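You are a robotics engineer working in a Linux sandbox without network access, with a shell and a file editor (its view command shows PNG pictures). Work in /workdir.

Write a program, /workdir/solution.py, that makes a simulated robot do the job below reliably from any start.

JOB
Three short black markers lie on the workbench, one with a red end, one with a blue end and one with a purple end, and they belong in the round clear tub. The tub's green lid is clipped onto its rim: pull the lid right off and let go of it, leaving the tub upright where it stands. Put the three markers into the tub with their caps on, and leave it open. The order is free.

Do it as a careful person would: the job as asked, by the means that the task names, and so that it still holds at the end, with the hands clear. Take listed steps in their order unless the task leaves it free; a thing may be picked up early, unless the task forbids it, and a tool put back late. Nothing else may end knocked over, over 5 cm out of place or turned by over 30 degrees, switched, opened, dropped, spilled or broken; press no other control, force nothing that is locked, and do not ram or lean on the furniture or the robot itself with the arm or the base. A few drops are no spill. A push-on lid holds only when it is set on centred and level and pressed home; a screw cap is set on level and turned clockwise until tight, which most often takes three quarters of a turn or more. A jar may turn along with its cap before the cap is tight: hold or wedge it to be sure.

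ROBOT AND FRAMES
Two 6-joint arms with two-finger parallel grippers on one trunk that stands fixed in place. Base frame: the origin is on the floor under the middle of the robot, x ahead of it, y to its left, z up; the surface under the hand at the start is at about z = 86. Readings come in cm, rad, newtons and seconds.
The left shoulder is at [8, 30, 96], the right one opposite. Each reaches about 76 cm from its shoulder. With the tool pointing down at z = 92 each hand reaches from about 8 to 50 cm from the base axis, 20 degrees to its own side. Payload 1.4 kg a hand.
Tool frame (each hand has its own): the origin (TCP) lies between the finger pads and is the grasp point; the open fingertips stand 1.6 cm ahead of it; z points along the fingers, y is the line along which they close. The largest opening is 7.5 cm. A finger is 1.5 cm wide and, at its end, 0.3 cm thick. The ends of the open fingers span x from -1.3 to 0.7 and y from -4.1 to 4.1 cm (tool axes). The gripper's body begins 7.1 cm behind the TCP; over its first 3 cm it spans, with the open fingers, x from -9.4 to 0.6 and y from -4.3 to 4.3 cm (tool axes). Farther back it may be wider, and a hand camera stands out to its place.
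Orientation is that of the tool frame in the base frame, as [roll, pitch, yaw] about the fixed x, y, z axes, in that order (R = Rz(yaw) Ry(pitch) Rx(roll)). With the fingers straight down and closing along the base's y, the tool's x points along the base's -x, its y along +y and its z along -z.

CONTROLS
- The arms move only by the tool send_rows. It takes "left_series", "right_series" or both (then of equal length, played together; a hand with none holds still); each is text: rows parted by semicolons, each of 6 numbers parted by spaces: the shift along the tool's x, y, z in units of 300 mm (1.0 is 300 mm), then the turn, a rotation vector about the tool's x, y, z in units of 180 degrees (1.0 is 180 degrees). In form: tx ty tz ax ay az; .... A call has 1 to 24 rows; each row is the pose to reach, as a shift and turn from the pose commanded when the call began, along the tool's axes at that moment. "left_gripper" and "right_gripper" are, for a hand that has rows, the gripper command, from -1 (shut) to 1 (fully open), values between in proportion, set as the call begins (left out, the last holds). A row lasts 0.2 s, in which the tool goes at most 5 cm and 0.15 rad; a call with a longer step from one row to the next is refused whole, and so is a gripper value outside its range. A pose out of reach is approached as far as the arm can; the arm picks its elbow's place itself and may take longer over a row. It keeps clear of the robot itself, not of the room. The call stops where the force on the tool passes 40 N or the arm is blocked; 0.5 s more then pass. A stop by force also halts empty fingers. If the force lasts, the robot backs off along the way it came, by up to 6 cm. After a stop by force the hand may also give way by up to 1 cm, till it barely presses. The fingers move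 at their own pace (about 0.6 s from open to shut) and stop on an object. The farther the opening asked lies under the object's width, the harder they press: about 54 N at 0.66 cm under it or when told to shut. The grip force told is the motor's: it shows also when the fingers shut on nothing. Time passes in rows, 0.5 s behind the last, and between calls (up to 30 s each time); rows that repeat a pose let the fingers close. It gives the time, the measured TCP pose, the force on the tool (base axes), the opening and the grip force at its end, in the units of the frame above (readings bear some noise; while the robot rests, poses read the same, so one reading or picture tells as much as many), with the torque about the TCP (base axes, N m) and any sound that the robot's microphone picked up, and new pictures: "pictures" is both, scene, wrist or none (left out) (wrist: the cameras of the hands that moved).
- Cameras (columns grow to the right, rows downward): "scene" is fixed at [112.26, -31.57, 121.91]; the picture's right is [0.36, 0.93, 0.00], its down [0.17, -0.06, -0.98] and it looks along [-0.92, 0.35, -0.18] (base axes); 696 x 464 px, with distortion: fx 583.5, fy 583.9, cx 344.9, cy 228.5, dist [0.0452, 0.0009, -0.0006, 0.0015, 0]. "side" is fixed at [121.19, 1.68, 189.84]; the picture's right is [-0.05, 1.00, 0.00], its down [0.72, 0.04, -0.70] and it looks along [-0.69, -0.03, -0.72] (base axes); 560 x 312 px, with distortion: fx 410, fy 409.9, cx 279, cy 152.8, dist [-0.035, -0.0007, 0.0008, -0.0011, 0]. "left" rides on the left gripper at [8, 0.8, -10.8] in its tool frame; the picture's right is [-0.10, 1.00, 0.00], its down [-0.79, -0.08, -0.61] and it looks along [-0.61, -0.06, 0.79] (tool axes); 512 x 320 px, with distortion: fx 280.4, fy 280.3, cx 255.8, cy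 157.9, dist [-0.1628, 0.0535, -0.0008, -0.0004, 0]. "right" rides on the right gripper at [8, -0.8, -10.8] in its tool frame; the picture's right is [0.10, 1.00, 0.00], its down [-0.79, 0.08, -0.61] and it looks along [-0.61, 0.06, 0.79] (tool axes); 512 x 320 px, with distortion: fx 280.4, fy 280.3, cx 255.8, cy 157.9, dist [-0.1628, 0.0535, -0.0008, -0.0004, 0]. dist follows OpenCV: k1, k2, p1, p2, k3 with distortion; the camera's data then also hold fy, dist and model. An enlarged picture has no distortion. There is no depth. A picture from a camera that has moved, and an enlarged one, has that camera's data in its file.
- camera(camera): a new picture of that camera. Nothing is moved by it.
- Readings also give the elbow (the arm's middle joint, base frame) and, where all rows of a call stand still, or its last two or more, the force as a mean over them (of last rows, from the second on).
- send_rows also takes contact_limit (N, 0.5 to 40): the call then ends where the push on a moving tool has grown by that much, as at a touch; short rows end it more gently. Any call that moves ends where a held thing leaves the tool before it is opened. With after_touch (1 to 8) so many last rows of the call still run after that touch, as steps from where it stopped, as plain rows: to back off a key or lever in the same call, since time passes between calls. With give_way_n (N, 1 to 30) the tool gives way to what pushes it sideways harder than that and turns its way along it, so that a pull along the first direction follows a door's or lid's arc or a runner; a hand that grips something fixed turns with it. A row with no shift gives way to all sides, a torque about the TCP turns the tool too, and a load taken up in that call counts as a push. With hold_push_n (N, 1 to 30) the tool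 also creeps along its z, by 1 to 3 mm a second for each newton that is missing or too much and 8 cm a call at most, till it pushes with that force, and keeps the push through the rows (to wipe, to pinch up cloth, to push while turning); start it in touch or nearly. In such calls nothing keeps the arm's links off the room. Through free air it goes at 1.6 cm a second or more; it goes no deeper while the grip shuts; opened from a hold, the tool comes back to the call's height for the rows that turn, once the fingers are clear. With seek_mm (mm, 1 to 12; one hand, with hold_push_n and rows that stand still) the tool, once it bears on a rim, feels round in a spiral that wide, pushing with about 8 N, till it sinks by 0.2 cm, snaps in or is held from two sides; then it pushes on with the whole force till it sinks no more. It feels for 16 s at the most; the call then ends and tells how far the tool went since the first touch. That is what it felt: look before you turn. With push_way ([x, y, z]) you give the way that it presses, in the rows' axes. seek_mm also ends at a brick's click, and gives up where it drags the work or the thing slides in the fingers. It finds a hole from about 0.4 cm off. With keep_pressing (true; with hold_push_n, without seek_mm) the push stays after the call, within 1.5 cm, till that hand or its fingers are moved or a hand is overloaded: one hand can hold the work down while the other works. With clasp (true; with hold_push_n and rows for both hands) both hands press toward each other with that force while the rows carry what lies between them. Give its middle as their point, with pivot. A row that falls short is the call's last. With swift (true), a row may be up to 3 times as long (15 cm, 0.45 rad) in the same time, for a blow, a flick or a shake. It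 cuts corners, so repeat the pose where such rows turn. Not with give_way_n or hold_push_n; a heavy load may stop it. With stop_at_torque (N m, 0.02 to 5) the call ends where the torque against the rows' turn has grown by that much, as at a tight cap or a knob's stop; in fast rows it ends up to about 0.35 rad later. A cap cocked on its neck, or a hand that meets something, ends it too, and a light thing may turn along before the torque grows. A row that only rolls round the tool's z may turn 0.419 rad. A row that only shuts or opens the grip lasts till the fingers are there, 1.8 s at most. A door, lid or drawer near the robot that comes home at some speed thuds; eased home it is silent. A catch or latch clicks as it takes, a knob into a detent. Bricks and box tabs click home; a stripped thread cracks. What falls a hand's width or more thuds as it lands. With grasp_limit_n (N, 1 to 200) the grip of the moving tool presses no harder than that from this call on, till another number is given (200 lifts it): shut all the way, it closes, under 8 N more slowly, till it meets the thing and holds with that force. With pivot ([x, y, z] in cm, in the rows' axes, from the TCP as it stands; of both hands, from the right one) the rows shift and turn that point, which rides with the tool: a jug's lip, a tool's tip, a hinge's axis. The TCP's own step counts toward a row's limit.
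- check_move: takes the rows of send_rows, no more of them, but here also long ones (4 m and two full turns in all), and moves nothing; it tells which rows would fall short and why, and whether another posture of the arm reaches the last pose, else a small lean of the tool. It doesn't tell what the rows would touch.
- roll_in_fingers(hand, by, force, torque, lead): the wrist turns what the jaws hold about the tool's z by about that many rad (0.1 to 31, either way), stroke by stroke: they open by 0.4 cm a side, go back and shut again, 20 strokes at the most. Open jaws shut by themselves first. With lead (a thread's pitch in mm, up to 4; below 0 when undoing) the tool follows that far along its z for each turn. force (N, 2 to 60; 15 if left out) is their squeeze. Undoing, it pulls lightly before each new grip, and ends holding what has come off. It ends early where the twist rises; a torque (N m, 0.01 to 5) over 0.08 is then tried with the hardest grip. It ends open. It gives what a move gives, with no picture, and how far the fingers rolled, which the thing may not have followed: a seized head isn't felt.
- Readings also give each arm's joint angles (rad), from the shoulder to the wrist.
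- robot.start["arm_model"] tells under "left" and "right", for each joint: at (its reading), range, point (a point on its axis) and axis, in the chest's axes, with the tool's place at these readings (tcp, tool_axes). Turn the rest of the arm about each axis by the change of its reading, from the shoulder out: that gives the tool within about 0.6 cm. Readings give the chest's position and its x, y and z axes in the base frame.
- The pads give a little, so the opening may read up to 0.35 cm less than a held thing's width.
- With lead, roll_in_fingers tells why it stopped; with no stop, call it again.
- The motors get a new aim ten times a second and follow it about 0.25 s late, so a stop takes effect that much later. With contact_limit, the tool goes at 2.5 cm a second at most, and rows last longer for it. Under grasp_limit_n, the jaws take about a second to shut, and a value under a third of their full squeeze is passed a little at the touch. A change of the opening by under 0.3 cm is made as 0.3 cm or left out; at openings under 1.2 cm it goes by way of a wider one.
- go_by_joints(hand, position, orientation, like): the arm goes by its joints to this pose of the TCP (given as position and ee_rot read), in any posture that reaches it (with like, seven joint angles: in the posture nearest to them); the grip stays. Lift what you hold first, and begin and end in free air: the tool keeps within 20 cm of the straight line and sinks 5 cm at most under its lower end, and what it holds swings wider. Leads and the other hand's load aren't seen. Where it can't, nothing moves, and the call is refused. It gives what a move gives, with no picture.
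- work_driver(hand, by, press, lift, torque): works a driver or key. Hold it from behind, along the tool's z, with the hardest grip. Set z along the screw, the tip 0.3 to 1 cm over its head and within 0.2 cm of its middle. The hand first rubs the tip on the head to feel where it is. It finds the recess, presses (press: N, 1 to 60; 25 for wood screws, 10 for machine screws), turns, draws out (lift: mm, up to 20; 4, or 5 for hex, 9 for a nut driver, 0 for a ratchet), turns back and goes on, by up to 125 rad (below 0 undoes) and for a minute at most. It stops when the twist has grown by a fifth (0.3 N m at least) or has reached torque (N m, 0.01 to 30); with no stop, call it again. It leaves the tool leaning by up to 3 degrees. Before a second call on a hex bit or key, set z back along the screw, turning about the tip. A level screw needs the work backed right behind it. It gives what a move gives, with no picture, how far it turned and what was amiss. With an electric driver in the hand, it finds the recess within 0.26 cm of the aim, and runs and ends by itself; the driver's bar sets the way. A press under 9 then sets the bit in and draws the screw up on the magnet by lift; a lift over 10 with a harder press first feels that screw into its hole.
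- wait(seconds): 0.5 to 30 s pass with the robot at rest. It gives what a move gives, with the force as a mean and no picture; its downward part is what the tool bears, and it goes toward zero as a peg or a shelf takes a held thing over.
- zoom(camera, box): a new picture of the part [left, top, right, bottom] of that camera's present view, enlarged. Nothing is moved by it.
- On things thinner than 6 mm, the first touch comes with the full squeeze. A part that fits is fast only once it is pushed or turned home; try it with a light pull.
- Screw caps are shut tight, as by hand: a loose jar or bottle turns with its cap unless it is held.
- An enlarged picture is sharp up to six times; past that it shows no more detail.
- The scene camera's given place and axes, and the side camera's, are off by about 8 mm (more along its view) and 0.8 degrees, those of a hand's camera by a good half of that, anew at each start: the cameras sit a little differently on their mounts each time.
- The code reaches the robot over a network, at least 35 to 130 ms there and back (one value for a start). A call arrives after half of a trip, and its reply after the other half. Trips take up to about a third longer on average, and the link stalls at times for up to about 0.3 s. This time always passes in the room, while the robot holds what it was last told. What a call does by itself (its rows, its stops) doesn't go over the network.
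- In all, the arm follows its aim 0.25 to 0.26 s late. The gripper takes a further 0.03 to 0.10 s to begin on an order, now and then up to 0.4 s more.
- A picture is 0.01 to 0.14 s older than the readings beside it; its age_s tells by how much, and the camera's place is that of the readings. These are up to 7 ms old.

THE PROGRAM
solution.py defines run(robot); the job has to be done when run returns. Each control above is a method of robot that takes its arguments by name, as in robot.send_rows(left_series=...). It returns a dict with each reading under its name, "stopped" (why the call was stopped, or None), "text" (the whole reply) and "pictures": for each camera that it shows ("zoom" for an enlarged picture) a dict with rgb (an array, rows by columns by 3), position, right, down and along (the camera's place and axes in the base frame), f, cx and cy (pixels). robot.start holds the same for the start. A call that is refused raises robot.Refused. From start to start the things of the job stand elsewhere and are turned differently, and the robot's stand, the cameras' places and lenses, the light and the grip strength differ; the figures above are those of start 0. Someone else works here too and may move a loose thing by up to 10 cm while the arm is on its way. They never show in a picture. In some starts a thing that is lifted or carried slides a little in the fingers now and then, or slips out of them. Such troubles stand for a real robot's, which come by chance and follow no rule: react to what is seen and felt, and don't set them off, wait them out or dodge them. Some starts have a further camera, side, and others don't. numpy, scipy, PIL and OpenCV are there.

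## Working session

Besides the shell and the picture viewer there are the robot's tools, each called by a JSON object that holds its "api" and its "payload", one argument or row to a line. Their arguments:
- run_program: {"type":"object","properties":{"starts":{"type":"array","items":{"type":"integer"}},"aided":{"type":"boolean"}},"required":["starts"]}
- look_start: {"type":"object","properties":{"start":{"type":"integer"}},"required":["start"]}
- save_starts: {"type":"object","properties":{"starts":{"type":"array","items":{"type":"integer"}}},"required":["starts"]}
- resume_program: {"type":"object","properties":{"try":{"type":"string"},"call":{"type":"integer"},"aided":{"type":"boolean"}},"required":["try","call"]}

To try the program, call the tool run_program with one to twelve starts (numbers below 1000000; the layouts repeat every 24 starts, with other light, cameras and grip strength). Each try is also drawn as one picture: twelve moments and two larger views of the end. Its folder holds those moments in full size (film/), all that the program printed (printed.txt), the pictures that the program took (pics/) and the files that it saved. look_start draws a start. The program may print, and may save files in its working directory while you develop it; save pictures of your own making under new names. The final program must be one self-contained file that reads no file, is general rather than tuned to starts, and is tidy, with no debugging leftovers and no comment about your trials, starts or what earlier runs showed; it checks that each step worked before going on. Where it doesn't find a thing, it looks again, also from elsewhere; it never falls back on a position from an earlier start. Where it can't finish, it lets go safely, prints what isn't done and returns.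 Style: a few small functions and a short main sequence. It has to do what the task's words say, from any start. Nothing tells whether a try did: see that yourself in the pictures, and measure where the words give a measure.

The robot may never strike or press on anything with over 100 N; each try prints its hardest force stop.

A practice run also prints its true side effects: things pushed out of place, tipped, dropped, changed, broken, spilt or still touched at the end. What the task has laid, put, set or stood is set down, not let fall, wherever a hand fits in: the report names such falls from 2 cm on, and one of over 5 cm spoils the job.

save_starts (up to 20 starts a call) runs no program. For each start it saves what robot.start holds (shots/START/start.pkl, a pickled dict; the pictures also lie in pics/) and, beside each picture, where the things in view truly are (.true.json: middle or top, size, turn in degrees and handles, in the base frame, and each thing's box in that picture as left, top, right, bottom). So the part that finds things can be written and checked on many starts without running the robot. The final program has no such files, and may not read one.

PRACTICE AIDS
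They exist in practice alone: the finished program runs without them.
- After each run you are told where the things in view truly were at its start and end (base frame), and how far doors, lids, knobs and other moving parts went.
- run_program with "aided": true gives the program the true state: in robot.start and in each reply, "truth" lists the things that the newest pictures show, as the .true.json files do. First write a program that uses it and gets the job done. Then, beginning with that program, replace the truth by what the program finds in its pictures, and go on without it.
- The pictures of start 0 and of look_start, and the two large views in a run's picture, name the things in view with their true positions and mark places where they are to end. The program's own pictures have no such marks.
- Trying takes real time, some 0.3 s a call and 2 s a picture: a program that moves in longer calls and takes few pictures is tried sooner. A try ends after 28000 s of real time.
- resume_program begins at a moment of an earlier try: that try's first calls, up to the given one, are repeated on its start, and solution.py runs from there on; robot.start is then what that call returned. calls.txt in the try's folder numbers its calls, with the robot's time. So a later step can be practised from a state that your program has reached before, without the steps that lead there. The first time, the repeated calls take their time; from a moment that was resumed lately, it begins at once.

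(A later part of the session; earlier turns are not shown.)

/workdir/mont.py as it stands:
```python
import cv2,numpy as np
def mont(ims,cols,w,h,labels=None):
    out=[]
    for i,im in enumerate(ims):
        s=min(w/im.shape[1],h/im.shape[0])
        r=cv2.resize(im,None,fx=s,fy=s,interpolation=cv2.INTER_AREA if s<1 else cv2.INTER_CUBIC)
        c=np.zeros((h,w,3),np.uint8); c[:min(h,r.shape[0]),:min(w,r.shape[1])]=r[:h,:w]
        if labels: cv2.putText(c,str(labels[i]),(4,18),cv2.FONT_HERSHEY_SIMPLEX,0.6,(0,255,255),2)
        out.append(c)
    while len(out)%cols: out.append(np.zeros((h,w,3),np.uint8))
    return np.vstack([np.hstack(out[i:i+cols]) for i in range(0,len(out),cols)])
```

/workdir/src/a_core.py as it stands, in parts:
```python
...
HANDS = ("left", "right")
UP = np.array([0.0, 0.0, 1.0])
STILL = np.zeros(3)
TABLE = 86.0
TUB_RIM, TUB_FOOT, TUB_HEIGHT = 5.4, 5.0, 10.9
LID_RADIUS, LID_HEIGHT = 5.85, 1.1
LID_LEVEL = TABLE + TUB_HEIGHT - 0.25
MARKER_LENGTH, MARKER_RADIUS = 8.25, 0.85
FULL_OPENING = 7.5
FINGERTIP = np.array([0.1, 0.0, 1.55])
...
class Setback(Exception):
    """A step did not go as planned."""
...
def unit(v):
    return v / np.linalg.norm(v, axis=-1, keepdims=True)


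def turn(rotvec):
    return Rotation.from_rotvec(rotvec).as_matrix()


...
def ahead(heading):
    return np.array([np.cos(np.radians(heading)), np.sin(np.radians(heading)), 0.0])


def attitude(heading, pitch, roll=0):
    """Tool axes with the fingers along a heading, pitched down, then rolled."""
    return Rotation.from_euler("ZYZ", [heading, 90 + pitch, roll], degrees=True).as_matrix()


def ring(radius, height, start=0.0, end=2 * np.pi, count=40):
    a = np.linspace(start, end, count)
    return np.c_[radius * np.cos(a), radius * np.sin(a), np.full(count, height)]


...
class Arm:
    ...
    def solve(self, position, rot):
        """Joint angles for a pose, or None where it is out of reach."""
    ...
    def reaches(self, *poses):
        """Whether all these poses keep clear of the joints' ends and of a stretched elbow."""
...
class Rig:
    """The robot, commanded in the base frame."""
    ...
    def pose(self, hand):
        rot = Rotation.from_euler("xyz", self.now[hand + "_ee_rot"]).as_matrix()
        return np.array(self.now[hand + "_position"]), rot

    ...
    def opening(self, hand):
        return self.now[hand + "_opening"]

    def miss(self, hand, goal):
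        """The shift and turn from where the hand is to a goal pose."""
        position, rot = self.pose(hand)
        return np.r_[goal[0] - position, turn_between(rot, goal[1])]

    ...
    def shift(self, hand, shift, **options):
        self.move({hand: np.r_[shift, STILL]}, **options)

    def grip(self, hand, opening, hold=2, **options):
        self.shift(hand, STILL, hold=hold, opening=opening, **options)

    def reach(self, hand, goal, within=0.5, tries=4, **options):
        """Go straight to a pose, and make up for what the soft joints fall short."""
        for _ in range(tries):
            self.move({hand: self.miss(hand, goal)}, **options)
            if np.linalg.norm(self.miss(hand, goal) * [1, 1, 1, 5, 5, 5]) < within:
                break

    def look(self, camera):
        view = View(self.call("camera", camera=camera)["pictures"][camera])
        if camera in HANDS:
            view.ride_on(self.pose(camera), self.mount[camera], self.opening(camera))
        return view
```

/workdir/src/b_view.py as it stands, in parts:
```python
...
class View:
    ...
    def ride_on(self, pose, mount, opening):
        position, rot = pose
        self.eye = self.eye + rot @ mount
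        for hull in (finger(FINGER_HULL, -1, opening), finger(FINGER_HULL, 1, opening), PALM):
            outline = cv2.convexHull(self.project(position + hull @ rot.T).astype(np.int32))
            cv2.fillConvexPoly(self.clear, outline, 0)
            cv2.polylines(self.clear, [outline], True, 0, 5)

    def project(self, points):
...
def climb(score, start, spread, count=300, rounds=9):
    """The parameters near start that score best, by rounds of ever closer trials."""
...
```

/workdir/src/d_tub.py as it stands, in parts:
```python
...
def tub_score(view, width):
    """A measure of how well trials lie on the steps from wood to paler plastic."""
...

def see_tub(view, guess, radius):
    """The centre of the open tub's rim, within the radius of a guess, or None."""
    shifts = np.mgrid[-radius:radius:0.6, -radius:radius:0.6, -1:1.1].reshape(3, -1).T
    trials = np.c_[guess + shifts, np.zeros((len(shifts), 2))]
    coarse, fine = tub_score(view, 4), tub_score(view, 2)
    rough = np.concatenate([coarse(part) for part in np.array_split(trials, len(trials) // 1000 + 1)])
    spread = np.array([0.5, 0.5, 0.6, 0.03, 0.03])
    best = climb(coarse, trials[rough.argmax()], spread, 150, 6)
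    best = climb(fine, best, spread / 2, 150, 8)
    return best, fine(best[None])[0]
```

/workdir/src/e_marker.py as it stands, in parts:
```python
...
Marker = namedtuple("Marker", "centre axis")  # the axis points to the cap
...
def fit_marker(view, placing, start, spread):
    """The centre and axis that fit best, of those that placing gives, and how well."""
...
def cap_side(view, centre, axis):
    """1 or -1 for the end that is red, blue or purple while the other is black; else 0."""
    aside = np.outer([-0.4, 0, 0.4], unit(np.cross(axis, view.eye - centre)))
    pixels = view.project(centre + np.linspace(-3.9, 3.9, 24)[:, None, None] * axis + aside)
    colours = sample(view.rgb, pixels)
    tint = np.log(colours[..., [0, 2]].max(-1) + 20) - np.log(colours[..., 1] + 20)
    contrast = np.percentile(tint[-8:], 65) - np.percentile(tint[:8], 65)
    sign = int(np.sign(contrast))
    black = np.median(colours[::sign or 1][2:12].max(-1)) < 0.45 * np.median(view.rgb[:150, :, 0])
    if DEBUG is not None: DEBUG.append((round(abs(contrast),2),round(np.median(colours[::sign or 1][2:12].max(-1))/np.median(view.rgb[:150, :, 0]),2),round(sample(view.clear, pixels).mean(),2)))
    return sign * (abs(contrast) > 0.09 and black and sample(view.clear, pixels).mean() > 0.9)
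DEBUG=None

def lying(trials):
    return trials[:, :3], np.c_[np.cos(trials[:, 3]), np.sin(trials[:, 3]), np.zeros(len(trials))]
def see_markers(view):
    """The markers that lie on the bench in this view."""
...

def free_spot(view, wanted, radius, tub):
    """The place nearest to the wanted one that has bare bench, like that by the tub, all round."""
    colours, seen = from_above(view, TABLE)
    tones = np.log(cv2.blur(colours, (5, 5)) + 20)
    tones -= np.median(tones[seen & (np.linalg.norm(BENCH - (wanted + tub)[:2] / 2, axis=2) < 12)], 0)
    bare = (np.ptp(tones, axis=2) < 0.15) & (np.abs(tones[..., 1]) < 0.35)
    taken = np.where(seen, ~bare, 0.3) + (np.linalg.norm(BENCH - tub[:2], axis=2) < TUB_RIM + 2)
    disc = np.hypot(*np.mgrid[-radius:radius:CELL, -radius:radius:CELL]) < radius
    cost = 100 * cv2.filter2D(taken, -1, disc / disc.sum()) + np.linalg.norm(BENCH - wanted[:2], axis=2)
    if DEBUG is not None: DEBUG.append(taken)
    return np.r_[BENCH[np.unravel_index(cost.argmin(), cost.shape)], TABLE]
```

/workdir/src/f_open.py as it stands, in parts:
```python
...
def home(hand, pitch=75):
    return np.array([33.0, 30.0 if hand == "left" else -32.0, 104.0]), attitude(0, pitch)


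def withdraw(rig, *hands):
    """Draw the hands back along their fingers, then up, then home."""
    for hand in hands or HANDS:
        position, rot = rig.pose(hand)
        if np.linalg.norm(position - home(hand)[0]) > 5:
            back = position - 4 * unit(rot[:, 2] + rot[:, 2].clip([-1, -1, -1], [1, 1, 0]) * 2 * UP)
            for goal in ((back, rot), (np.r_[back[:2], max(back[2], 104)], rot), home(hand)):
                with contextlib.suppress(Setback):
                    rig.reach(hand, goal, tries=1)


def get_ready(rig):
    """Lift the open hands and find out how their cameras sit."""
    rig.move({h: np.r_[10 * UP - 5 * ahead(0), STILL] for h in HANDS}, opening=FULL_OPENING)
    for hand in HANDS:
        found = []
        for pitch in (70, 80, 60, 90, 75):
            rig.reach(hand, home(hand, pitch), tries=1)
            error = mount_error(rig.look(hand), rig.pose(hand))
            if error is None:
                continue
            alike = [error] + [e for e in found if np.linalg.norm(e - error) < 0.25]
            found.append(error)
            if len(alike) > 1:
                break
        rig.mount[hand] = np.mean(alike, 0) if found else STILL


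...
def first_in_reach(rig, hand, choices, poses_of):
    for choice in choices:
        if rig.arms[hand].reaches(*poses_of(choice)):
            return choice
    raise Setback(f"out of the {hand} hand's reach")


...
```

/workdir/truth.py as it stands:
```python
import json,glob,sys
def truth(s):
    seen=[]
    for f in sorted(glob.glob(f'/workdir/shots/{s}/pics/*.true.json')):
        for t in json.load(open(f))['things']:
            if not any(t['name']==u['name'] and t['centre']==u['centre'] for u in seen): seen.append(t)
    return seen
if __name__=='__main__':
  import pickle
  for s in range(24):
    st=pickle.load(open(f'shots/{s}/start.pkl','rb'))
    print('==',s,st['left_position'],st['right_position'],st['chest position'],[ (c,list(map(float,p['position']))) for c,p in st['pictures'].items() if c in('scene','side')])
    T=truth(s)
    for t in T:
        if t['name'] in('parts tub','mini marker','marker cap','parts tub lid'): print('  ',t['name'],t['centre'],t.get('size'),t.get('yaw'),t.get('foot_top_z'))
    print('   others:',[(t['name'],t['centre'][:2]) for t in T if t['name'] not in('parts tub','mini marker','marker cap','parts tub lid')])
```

View /workdir/v/a.png

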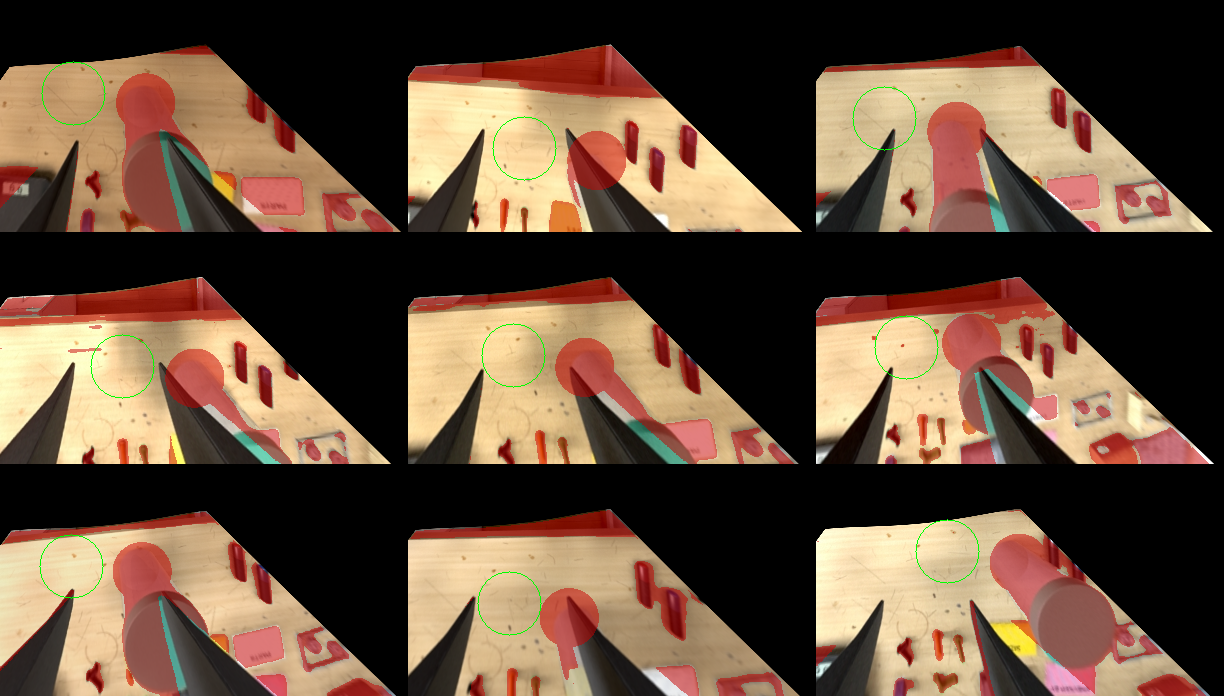

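```bash
cd /workdir && python - <<'E'
import re
s=open('src/e_marker.py').read()
s='\n'.join(l for l in s.split('\n') if 'DEBUG' not in l)
s=s.replace('''pixels).mean() > 0.9)

def lying''','''pixels).mean() > 0.9)


def lying''')
s=s.replace('abs(contrast) > 0.09','abs(contrast) > 0.07')
s=s.replace('''def free_spot''','''def see_held(view, pose, held):
    """How the marker sits in the fingers now, in the tool's axes."""
    def placing(trials):
        slide, depth, angle = trials.T[..., None]
        axes = np.c_[np.cos(angle), 0 * angle, np.sin(angle)]
        return pose[0] + (depth * UP + slide * axes) @ pose[1].T, axes @ pose[1].T

    slide = held.centre[0] / held.axis[0]
    start = np.array([slide, 0.6, np.arctan2(held.axis[2], held.axis[0])])
    centre, axis, fit = max((fit_marker(view, placing, start + [more, 0, 0], [0.6, 0.2, 0.12])
                             for more in (0, -1.5, 1.5)), key=lambda fitted: fitted[2])
    if fit < 0.35:
        raise Setback("the marker does not show in the fingers")
    return Marker((centre - pose[0]) @ pose[1], axis @ pose[1])


def free_spot''')
open('src/e_marker.py','w').write(s)

s=open('src/d_tub.py').read()
i=s.index('def see_tub')
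s=s[:i]+'''def see_tub(view, guess, radius):
    """The centre of the open tub's rim, within the radius of a guess, or None."""
    coarse, fine = tub_score(view, 4), tub_score(view, 2)
    shifts = np.mgrid[-radius:radius:0.5, -radius:radius:0.5, 0:1].reshape(3, -1).T
    spread, fits = np.array([0.5, 0.5, 0.6, 0.03, 0.03]), []
    for nod in np.outer([-0.09, -0.03, 0.03, 0.09], view.axes[0]):
        rims = view.eye + (np.r_[guess[:2], RIM_LEVEL] + shifts - view.eye) @ turn(nod).T
        trials = np.c_[rims, np.tile(nod[:2], (len(rims), 1))]
        rough = climb(coarse, trials[coarse(trials).argmax()], spread, 150, 6)
        fits.append(climb(fine, rough, spread / 2, 150, 10))
    scores = fine(np.array(fits))
    best = fits[scores.argmax()]
    upright = abs(best[2] - RIM_LEVEL) < 4.5 and np.hypot(*best[3:]) < 0.22
    return best[:3] if upright and scores.max() > 0.3 else None
'''
open('src/d_tub.py','w').write(s)

s=open('src/a_core.py').read()
s=s.replace('''LID_LEVEL = TABLE + TUB_HEIGHT - 0.25
''','''RIM_LEVEL = TABLE + TUB_HEIGHT
LID_LEVEL = RIM_LEVEL - 0.25
TRAVEL_LEVEL = RIM_LEVEL + 5.5
''')
s=s.replace('''    def miss(self''','''    def holds(self, hand):
        return self.now[hand + "_gripper_force"] > 4 and self.opening(hand) > 0.5

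    def miss(self''')
s=s.replace('''def attitude(''','''def heading_of(way):
    return np.degrees(np.arctan2(way[1], way[0]))


def attitude(''')
open('src/a_core.py','w').write(s)

s=open('src/b_view.py').read()
s=s.replace('''            outline = cv2.convexHull(self.project(position + hull @ rot.T).astype(np.int32))
            cv2.fillConvexPoly(self.clear, outline, 0)
            cv2.polylines(self.clear, [outline], True, 0, 5)
''','''            self.hide(position + hull @ rot.T)

    def hide(self, points):
        outline = cv2.convexHull(self.project(points).astype(np.int32))
        cv2.fillConvexPoly(self.clear, outline, 0)
        cv2.polylines(self.clear, [outline], True, 0, 5)
''')
open('src/b_view.py','w').write(s)

s=open('src/f_open.py').read()
i=s.index('def withdraw'); j=s.index('def get_ready')
s=s[:i]+'''def travel(rig, hand, goal, **options):
    """Go to a pose by way of the level that clears the tub."""
    for position, rot in (rig.pose(hand), goal):
        if position[2] < TRAVEL_LEVEL - 1.5:
            rig.reach(hand, (np.r_[position[:2], TRAVEL_LEVEL], rot), pace=2, tries=1)
    rig.reach(hand, goal, **{"pace": 2, "tries": 2, "within": 1, **options})


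def back_off(rig, hand):
    """Fingers that lie flat may be under the lid's edge: draw them out before they rise."""
    position, rot = rig.pose(hand)
    if rot[2, 2] > -0.6:
        rig.reach(hand, (position - 4 * ahead(heading_of(rot[:, 2])), rot), pace=1.5, tries=1)


def withdraw(rig, *hands):
    """Take the hands home, out of each other's way."""
    for hand, _ in itertools.product(hands or HANDS, range(2)):
        if np.linalg.norm(rig.miss(hand, home(hand))[:3]) > 5:
            with contextlib.suppress(Setback):
                back_off(rig, hand)
                travel(rig, hand, home(hand))


'''+s[j:]
open('src/f_open.py','w').write(s)
E
cat > src/g_stow.py <<'E'
# ---------------------------------------------------------------- putting the markers in

PICK_OPENING, DROP_OPENING = 3.8, 2.7
LOOKOUTS = (("right", 33, -2, 72), ("left", 33, 14, 72), ("right", 28, -10, 88), ("left", 28, 8, 88),
            ("right", 36, -24, 65), ("right", 30, -42, 80), ("left", 33, 30, 72), ("left", 42, 2, 55))


def hand_points(opening):
    """Points on the fingers, the gripper's body and its camera, in the tool's axes."""
    z = np.r_[np.linspace(1.55, -6, 16), np.arange(-7.5, -22, -1.5)]
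    wide = np.where(z < -6, 5.5, opening / 2 + np.interp(-z, [-1.55, 1.2, 4.5, 6], [0.3, 0.75, 2.9, 3.2]))
    back = np.interp(-z, [-1.55, -0.7, 5.5, 7], [-0.4, -1.3, -8.5, -9.4])
    body = [np.c_[0.6 + share * (back - 0.6), side * wide, z]
            for share in np.linspace(0, 1, 5) for side in (-1, 0, 1)]
    return np.vstack(body + [list(itertools.product((7, 9), (-1.8, 1.8), (-9.8, -11.8)))])


def marker_points(marker):
    aside = unit(np.cross(marker.axis, [0.01, 1, 0]))
    rim = ring(MARKER_RADIUS, 0, count=9)[:, :2] @ [aside, np.cross(marker.axis, aside)]
    return np.vstack([marker.centre + s * MARKER_LENGTH / 2 * marker.axis + rim for s in (-1, 0, 1)])


def picking_pose(grasp, marker, away=0.0, back=0.0):
    """The fingertips on the bench astride the marker's barrel, or drawn away along the fingers."""
    sign, pitch, lean = grasp
    way = sign * marker.axis
    rot = turn(np.radians(lean) * way) @ attitude(heading_of(way), pitch)
    tips = marker.centre - 0.9 * marker.axis - MARKER_RADIUS * UP
    return tips - rot @ (FINGERTIP + [-back, 0, away]), rot


def choose_grasp(rig, hand, marker, tub, pitches):
    """The grasp within reach that is most upright and keeps the hand off the tub, or None."""
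    points = hand_points(PICK_OPENING)

    def merit(grasp):
        swept = np.vstack([position + points @ rot.T for position, rot in (
            picking_pose(grasp, marker, *at) for at in ((0, 0), (4.5, 1), (11, 3)))]) - tub
        room = np.maximum(np.hypot(swept[:, 0], swept[:, 1]) - TUB_RIM, swept[:, 2]).min()
        return min(room, 2.2) - abs(grasp[2]) / 40 - abs(grasp[1] - 75) / 60

    grasps = sorted(itertools.product((-1, 1), pitches, range(-30, 31, 10)), key=merit, reverse=True)
    for grasp in itertools.takewhile(lambda grasp: merit(grasp) > -0.5, grasps):
        position, rot = picking_pose(grasp, marker, 11, 3)
        if rig.arms[hand].reaches(picking_pose(grasp, marker), (np.r_[position[:2], TRAVEL_LEVEL], rot)):
            return grasp
    return None


def see_again(rig, hand, marker):
    for seen in sorted(see_markers(rig.look(hand)), key=lambda m: np.linalg.norm(m.centre - marker.centre)):
        if np.linalg.norm((seen.centre - marker.centre)[:2]) < 3.5 and seen.axis @ marker.axis > 0.9:
            return seen
    raise Setback("the marker is not where it was")


def pick_up(rig, hand, marker, grasp):
    """Take the marker off the bench; how it sits in the tool's axes."""
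    picking = partial(picking_pose, grasp)
    travel(rig, hand, picking(marker, 11, 3), opening=5.5)
    marker = see_again(rig, hand, marker)
    rig.reach(hand, picking(marker, 4.5, 1), pace=1.5, within=0.4, opening=PICK_OPENING)
    marker = see_again(rig, hand, marker)
    rig.reach(hand, picking(marker, 2.2), pace=0.8, within=0.2)
    rig.reach(hand, picking(marker, 0.5), pace=0.5, within=0.3, tries=2)
    rig.shift(hand, (rig.miss(hand, picking(marker))[2] - 0.6) * UP, pace=0.5)
    rig.grip(hand, 0, hold=6, grasp_limit_n=15)
    position, rot = rig.pose(hand)
    if not 1.3 < rig.opening(hand) < 2.1:
        rig.grip(hand, PICK_OPENING, hold=3)
        raise Setback("the fingers missed the marker")
    rig.reach(hand, picking(marker, 11, 3), pace=1.2, tries=1)
    return see_held(rig.look(hand), rig.pose(hand), Marker((marker.centre - position) @ rot, marker.axis @ rot))


def set_down(rig, hand, held, spot):
    """Lay the held marker on the bench, lengthwise from the robot."""
    pitch = np.degrees(np.arctan2(abs(held.axis[0]), held.axis[2] * -np.sign(held.axis[0])))
    marker = Marker(spot + MARKER_RADIUS * UP, -np.sign(held.axis[0]) * ahead(0))
    laying = partial(picking_pose, (-np.sign(held.axis[0]), np.clip(pitch, 48, 80), 0), marker)
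    travel(rig, hand, laying(11, 3))
    rig.reach(hand, laying(2), pace=1, within=0.4)
    rig.shift(hand, (rig.miss(hand, laying())[2] - 0.9) * UP, pace=0.5)
    rig.grip(hand, PICK_OPENING, hold=4)
    rig.reach(hand, laying(11, 3), pace=1, tries=1)


def dropping_pose(rot, held, tub, rise, back=0.0):
    """The held marker centred over the tub, its lowest point so far above the rim."""
    lowest = (marker_points(held) @ rot.T)[:, 2].min()
    over = tub - back * ahead(heading_of(rot[:, 2])) - rot @ held.centre
    return np.r_[over[:2], tub[2] + rise - lowest], rot


def depth_in_tub(rot, held):
    """How far the marker can go under the rim with the fingers well off the wall."""
    points = dropping_pose(rot, held, STILL, 0)[0] + hand_points(DROP_OPENING) @ rot.T
    return points[np.hypot(points[:, 0], points[:, 1]) > TUB_RIM - 1.4, 2].min()


def put_in(rig, held, tub):
    """Lower the marker in the right hand into the tub and let go; where the tub stands."""
    heading = heading_of(tub - rig.arms["right"].points[0])
    rot = first_in_reach(rig, "right", (attitude(heading, pitch) for pitch in range(66, 35, -3)),
                         lambda rot: [dropping_pose(rot, held, tub, *at) for at in ((5, 1), (-4, -1.5))])
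    for rise, back, radius in ((8, 7, 12), (4.5, 2, 3), (2, 0, 2)):
        travel(rig, "right", dropping_pose(rot, held, tub, rise, back), within=0.5) if back > 5 else \
            rig.reach("right", dropping_pose(rot, held, tub, rise, back), pace=1.2, within=0.4)
        view, (position, axes) = rig.look("right"), rig.pose("right")
        held = see_held(view, (position, axes), held)
        view.hide(position + marker_points(held) @ axes.T)
        tub, before = see_tub(view, tub, radius), tub
        if tub is None or np.linalg.norm((tub - before)[:2]) > 3.5:
            raise Setback("the tub is not where it was")
    rig.reach("right", dropping_pose(rot, held, tub, 1), pace=0.6, within=0.2)
    depth = depth_in_tub(rot, held)
    for share in (0.5, 1):
        rig.reach("right", dropping_pose(rot, held, tub, -share * depth), pace=0.5, within=0.3, tries=2)
    rig.grip("right", DROP_OPENING, hold=5)
    rig.reach("right", dropping_pose(rot, held, tub, 3), pace=0.8, tries=1)
    return tub


def look_at_tub(rig, tub):
    """A view of the tub's place from the right hand, a little back and above."""
    heading = heading_of(tub - rig.arms["right"].points[0])
    position = np.r_[tub[:2], RIM_LEVEL + 11] - 12 * ahead(heading)
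    rot = first_in_reach(rig, "right", (attitude(heading, pitch) for pitch in range(72, 35, -4)),
                         lambda rot: [(position, rot)])
    travel(rig, "right", (position, rot))
    return rig.look("right")


def find_tub(rig, tub):
    for aside in (0, -8, 8):
        seen = see_tub(look_at_tub(rig, tub + aside * ahead(90)), tub, 13)
        if seen is not None:
            return seen
    raise Setback("the open tub was not found")


def find_markers(rig, tub, lookouts):
    """The markers outside the tub in the first view that shows any, and that view."""
    for hand, x, y, pitch in lookouts:
        withdraw(rig, *(other for other in HANDS if other != hand))
        travel(rig, hand, (np.array([x, y, 106.0]), attitude(0, pitch)), opening=0)
        view = rig.look(hand)
        markers = [m for m in see_markers(view) if np.linalg.norm((m.centre - tub)[:2]) > TUB_RIM + 0.5]
        if markers:
            return sorted(markers, key=lambda marker: marker.centre[1]), view
    return [], None


def fetch(rig, markers, view, tub):
    """Take a marker with the right hand, or have the left one bring one within its reach."""
    for hand, lowest, highest in (("right", 54, 90), ("left", 50, 62), ("right", 44, 50), ("left", 44, 46)):
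        for marker in markers:
            grasp = choose_grasp(rig, hand, marker, tub, range(lowest, highest + 1, 3))
            if grasp:
                withdraw(rig, *(other for other in HANDS if other != hand))
                held = pick_up(rig, hand, marker, grasp)
                if hand == "right":
                    return held
                set_down(rig, hand, held, free_spot(view, np.array([46, max(tub[1] + 15, -4), TABLE]), 6, tub))
                return None
    raise Setback("no marker is within reach")
E
cat > t19.py <<'E'
from dv import *
class R: pass
for s in range(24):
    r=R(); r.start=start(s); rig=Rig(r); T=truth(s)
    tub=np.r_[[t for t in T if t['name']=='parts tub'][0]['centre'][:2],RIM_LEVEL]
    M=sorted({tuple(np.round(t['centre'],0)) for t in T if t['name']=='mini marker'},key=lambda c:c[1]); o=''
    t0=time.time()
    for c in M:
        m=Marker(np.array([c[0],c[1],86.85]),-ahead(0))
        for hand,lo,hi in (("right", 54, 90), ("left", 50, 62), ("right", 44, 50), ("left", 44, 46)):
            g=choose_grasp(rig,hand,m,tub,range(lo,hi+1,3))
            if g: break
        if g:
            p,Rr=picking_pose(g,m); sw=p+hand_points(PICK_OPENING)@Rr.T-tub; room=np.maximum(np.hypot(sw[:,0],sw[:,1])-TUB_RIM,sw[:,2]).min()
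        o+=f" {hand[0]}{g[1:] if g else None}"+(f"r{room:.1f}" if g and room<2.5 else '')
    held=Marker(np.array([.9,0,.3]),np.array([np.sin(1.2),0,-np.cos(1.2)])); h=heading_of(tub-rig.arms['right'].points[0])
    q=first_in_reach(rig,'right',range(66,35,-3),lambda q:[dropping_pose(attitude(h,q),held,tub,*at) for at in((5,1),(-4,-1.5))])
    print(s,o,'| q',q,f'd{depth_in_tub(attitude(h,q),held):.1f} {time.time()-t0:.0f}s')
print([rig.arms[h].reaches((np.array([x,y,106.]),attitude(0,p))) for h,x,y,p in LOOKOUTS], rig.arms['right'].points[0])
E
python t19.py
```

```text
0  r(54, -10) r(57, 10) r(66, 20) | q 63 d5.0 2s
1  r(69, 0) r(54, 0) r(60, 10) | q 66 d4.6 1s
2  r(69, 0) r(54, 0) r(60, 10) | q 66 d4.6 1s
3  r(54, 0)r0.5 r(54, 20)r0.5 r(54, 20) | q 42 d3.4 3s
4  r(66, 0) r(57, 10) r(54, 10) | q 66 d4.6 1s
5  r(60, 0)r1.3 r(54, 20)r2.1 r(54, 20) | q 51 d4.8 3s
6  r(54, -10)r0.9 r(54, 0) r(60, 10) | q 66 d4.6 1s
7  r(69, 0) r(57, 0) r(63, 10) | q 54 d5.1 1s
8  r(66, 0) r(57, 10) r(54, 10) | q 60 d5.3 2s
9  r(57, 0)r2.4 r(57, 20) r(54, 20) | q 63 d5.0 2s
10  r(54, -10)r1.8 r(54, 0) r(60, 10) | q 66 d4.6 1s
11  r(60, 0) r(54, 20) r(54, 20) | q 66 d4.6 3s
12  r(69, 0) r(57, 0) r(63, 10) | q 66 d4.6 1s
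13  r(66, 0) r(54, 10) r(57, 10) | q 66 d4.6 2s
14  r(57, 0) r(57, 20) r(54, 20) | q 60 d5.3 3s
15  l(59, -10)r2.3 l(53, -10) l(62, 0) | q 57 d5.0 4s
16  r(54, -10)r1.6 r(54, 10) r(57, 10) | q 57 d5.0 2s
17  r(66, 0) r(57, 10) r(54, 10) | q 60 d5.3 1s
18  r(60, 0) r(54, 20) r(54, 20) | q 66 d4.6 3s
19  r(63, 0) r(57, 10) r(63, 20) | q 66 d4.6 2s
20  r(57, -10) r(54, 10)r2.4 r(57, 10) | q 42 d3.4 2s
21  r(60, 10) r(57, 30) l(62, 0) | q 60 d5.3 4s
22  r(66, 0) r(57, 10) r(54, 10) | q 60 d5.3 1s
23  r(69, 0) r(54, 0) r(60, 10) | q 66 d4.6 1s
[False, True, False, False, True, False, True, True] [  6.02 -30.    91.9 ]
```

```bash
cd /workdir && cat > t20.py <<'E'
from dv import *
class R: pass
r=R(); r.start=start(0); rig=Rig(r)
A=rig.arms['right']
print(A.solve(np.array([33,-2,106.]),attitude(0,72)))
for z in (103,106):
  for x,y,h in ((33,-2,0),(33,-8,0),(33,-8,20),(30,-12,25),(28,-10,0),(28,-16,20),(26,-22,0),(36,-24,0),(30,-42,0),(33,-32,0),(33,-16,0),(40,-16,10),(33,-30,0)):
    ps=[p for p in range(40,95,3) if A.reaches((np.array([x,y,z],float),attitude(h,p)))]
    print(z,x,y,h,(min(ps),max(ps)) if ps else None,end=' | ')
  print()
E
python t20.py
```

```text
None
103 33 -2 0 (40, 70) | 103 33 -8 0 (40, 76) | 103 33 -8 20 (40, 79) | 103 30 -12 25 (40, 82) | 103 28 -10 0 (40, 79) | 103 28 -16 20 (40, 82) | 103 26 -22 0 (40, 82) | 103 36 -24 0 (40, 82) | 103 30 -42 0 (40, 82) | 103 33 -32 0 (40, 82) | 103 33 -16 0 (40, 79) | 103 40 -16 10 (40, 76) | 103 33 -30 0 (40, 82) | 
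106 33 -2 0 (40, 64) | 106 33 -8 0 (40, 70) | 106 33 -8 20 (40, 73) | 106 30 -12 25 (40, 73) | 106 28 -10 0 (40, 70) | 106 28 -16 20 (40, 76) | 106 26 -22 0 (40, 73) | 106 36 -24 0 (40, 73) | 106 30 -42 0 (40, 73) | 106 33 -32 0 (40, 76) | 106 33 -16 0 (40, 73) | 106 40 -16 10 (40, 70) | 106 33 -30 0 (40, 76) | 
```

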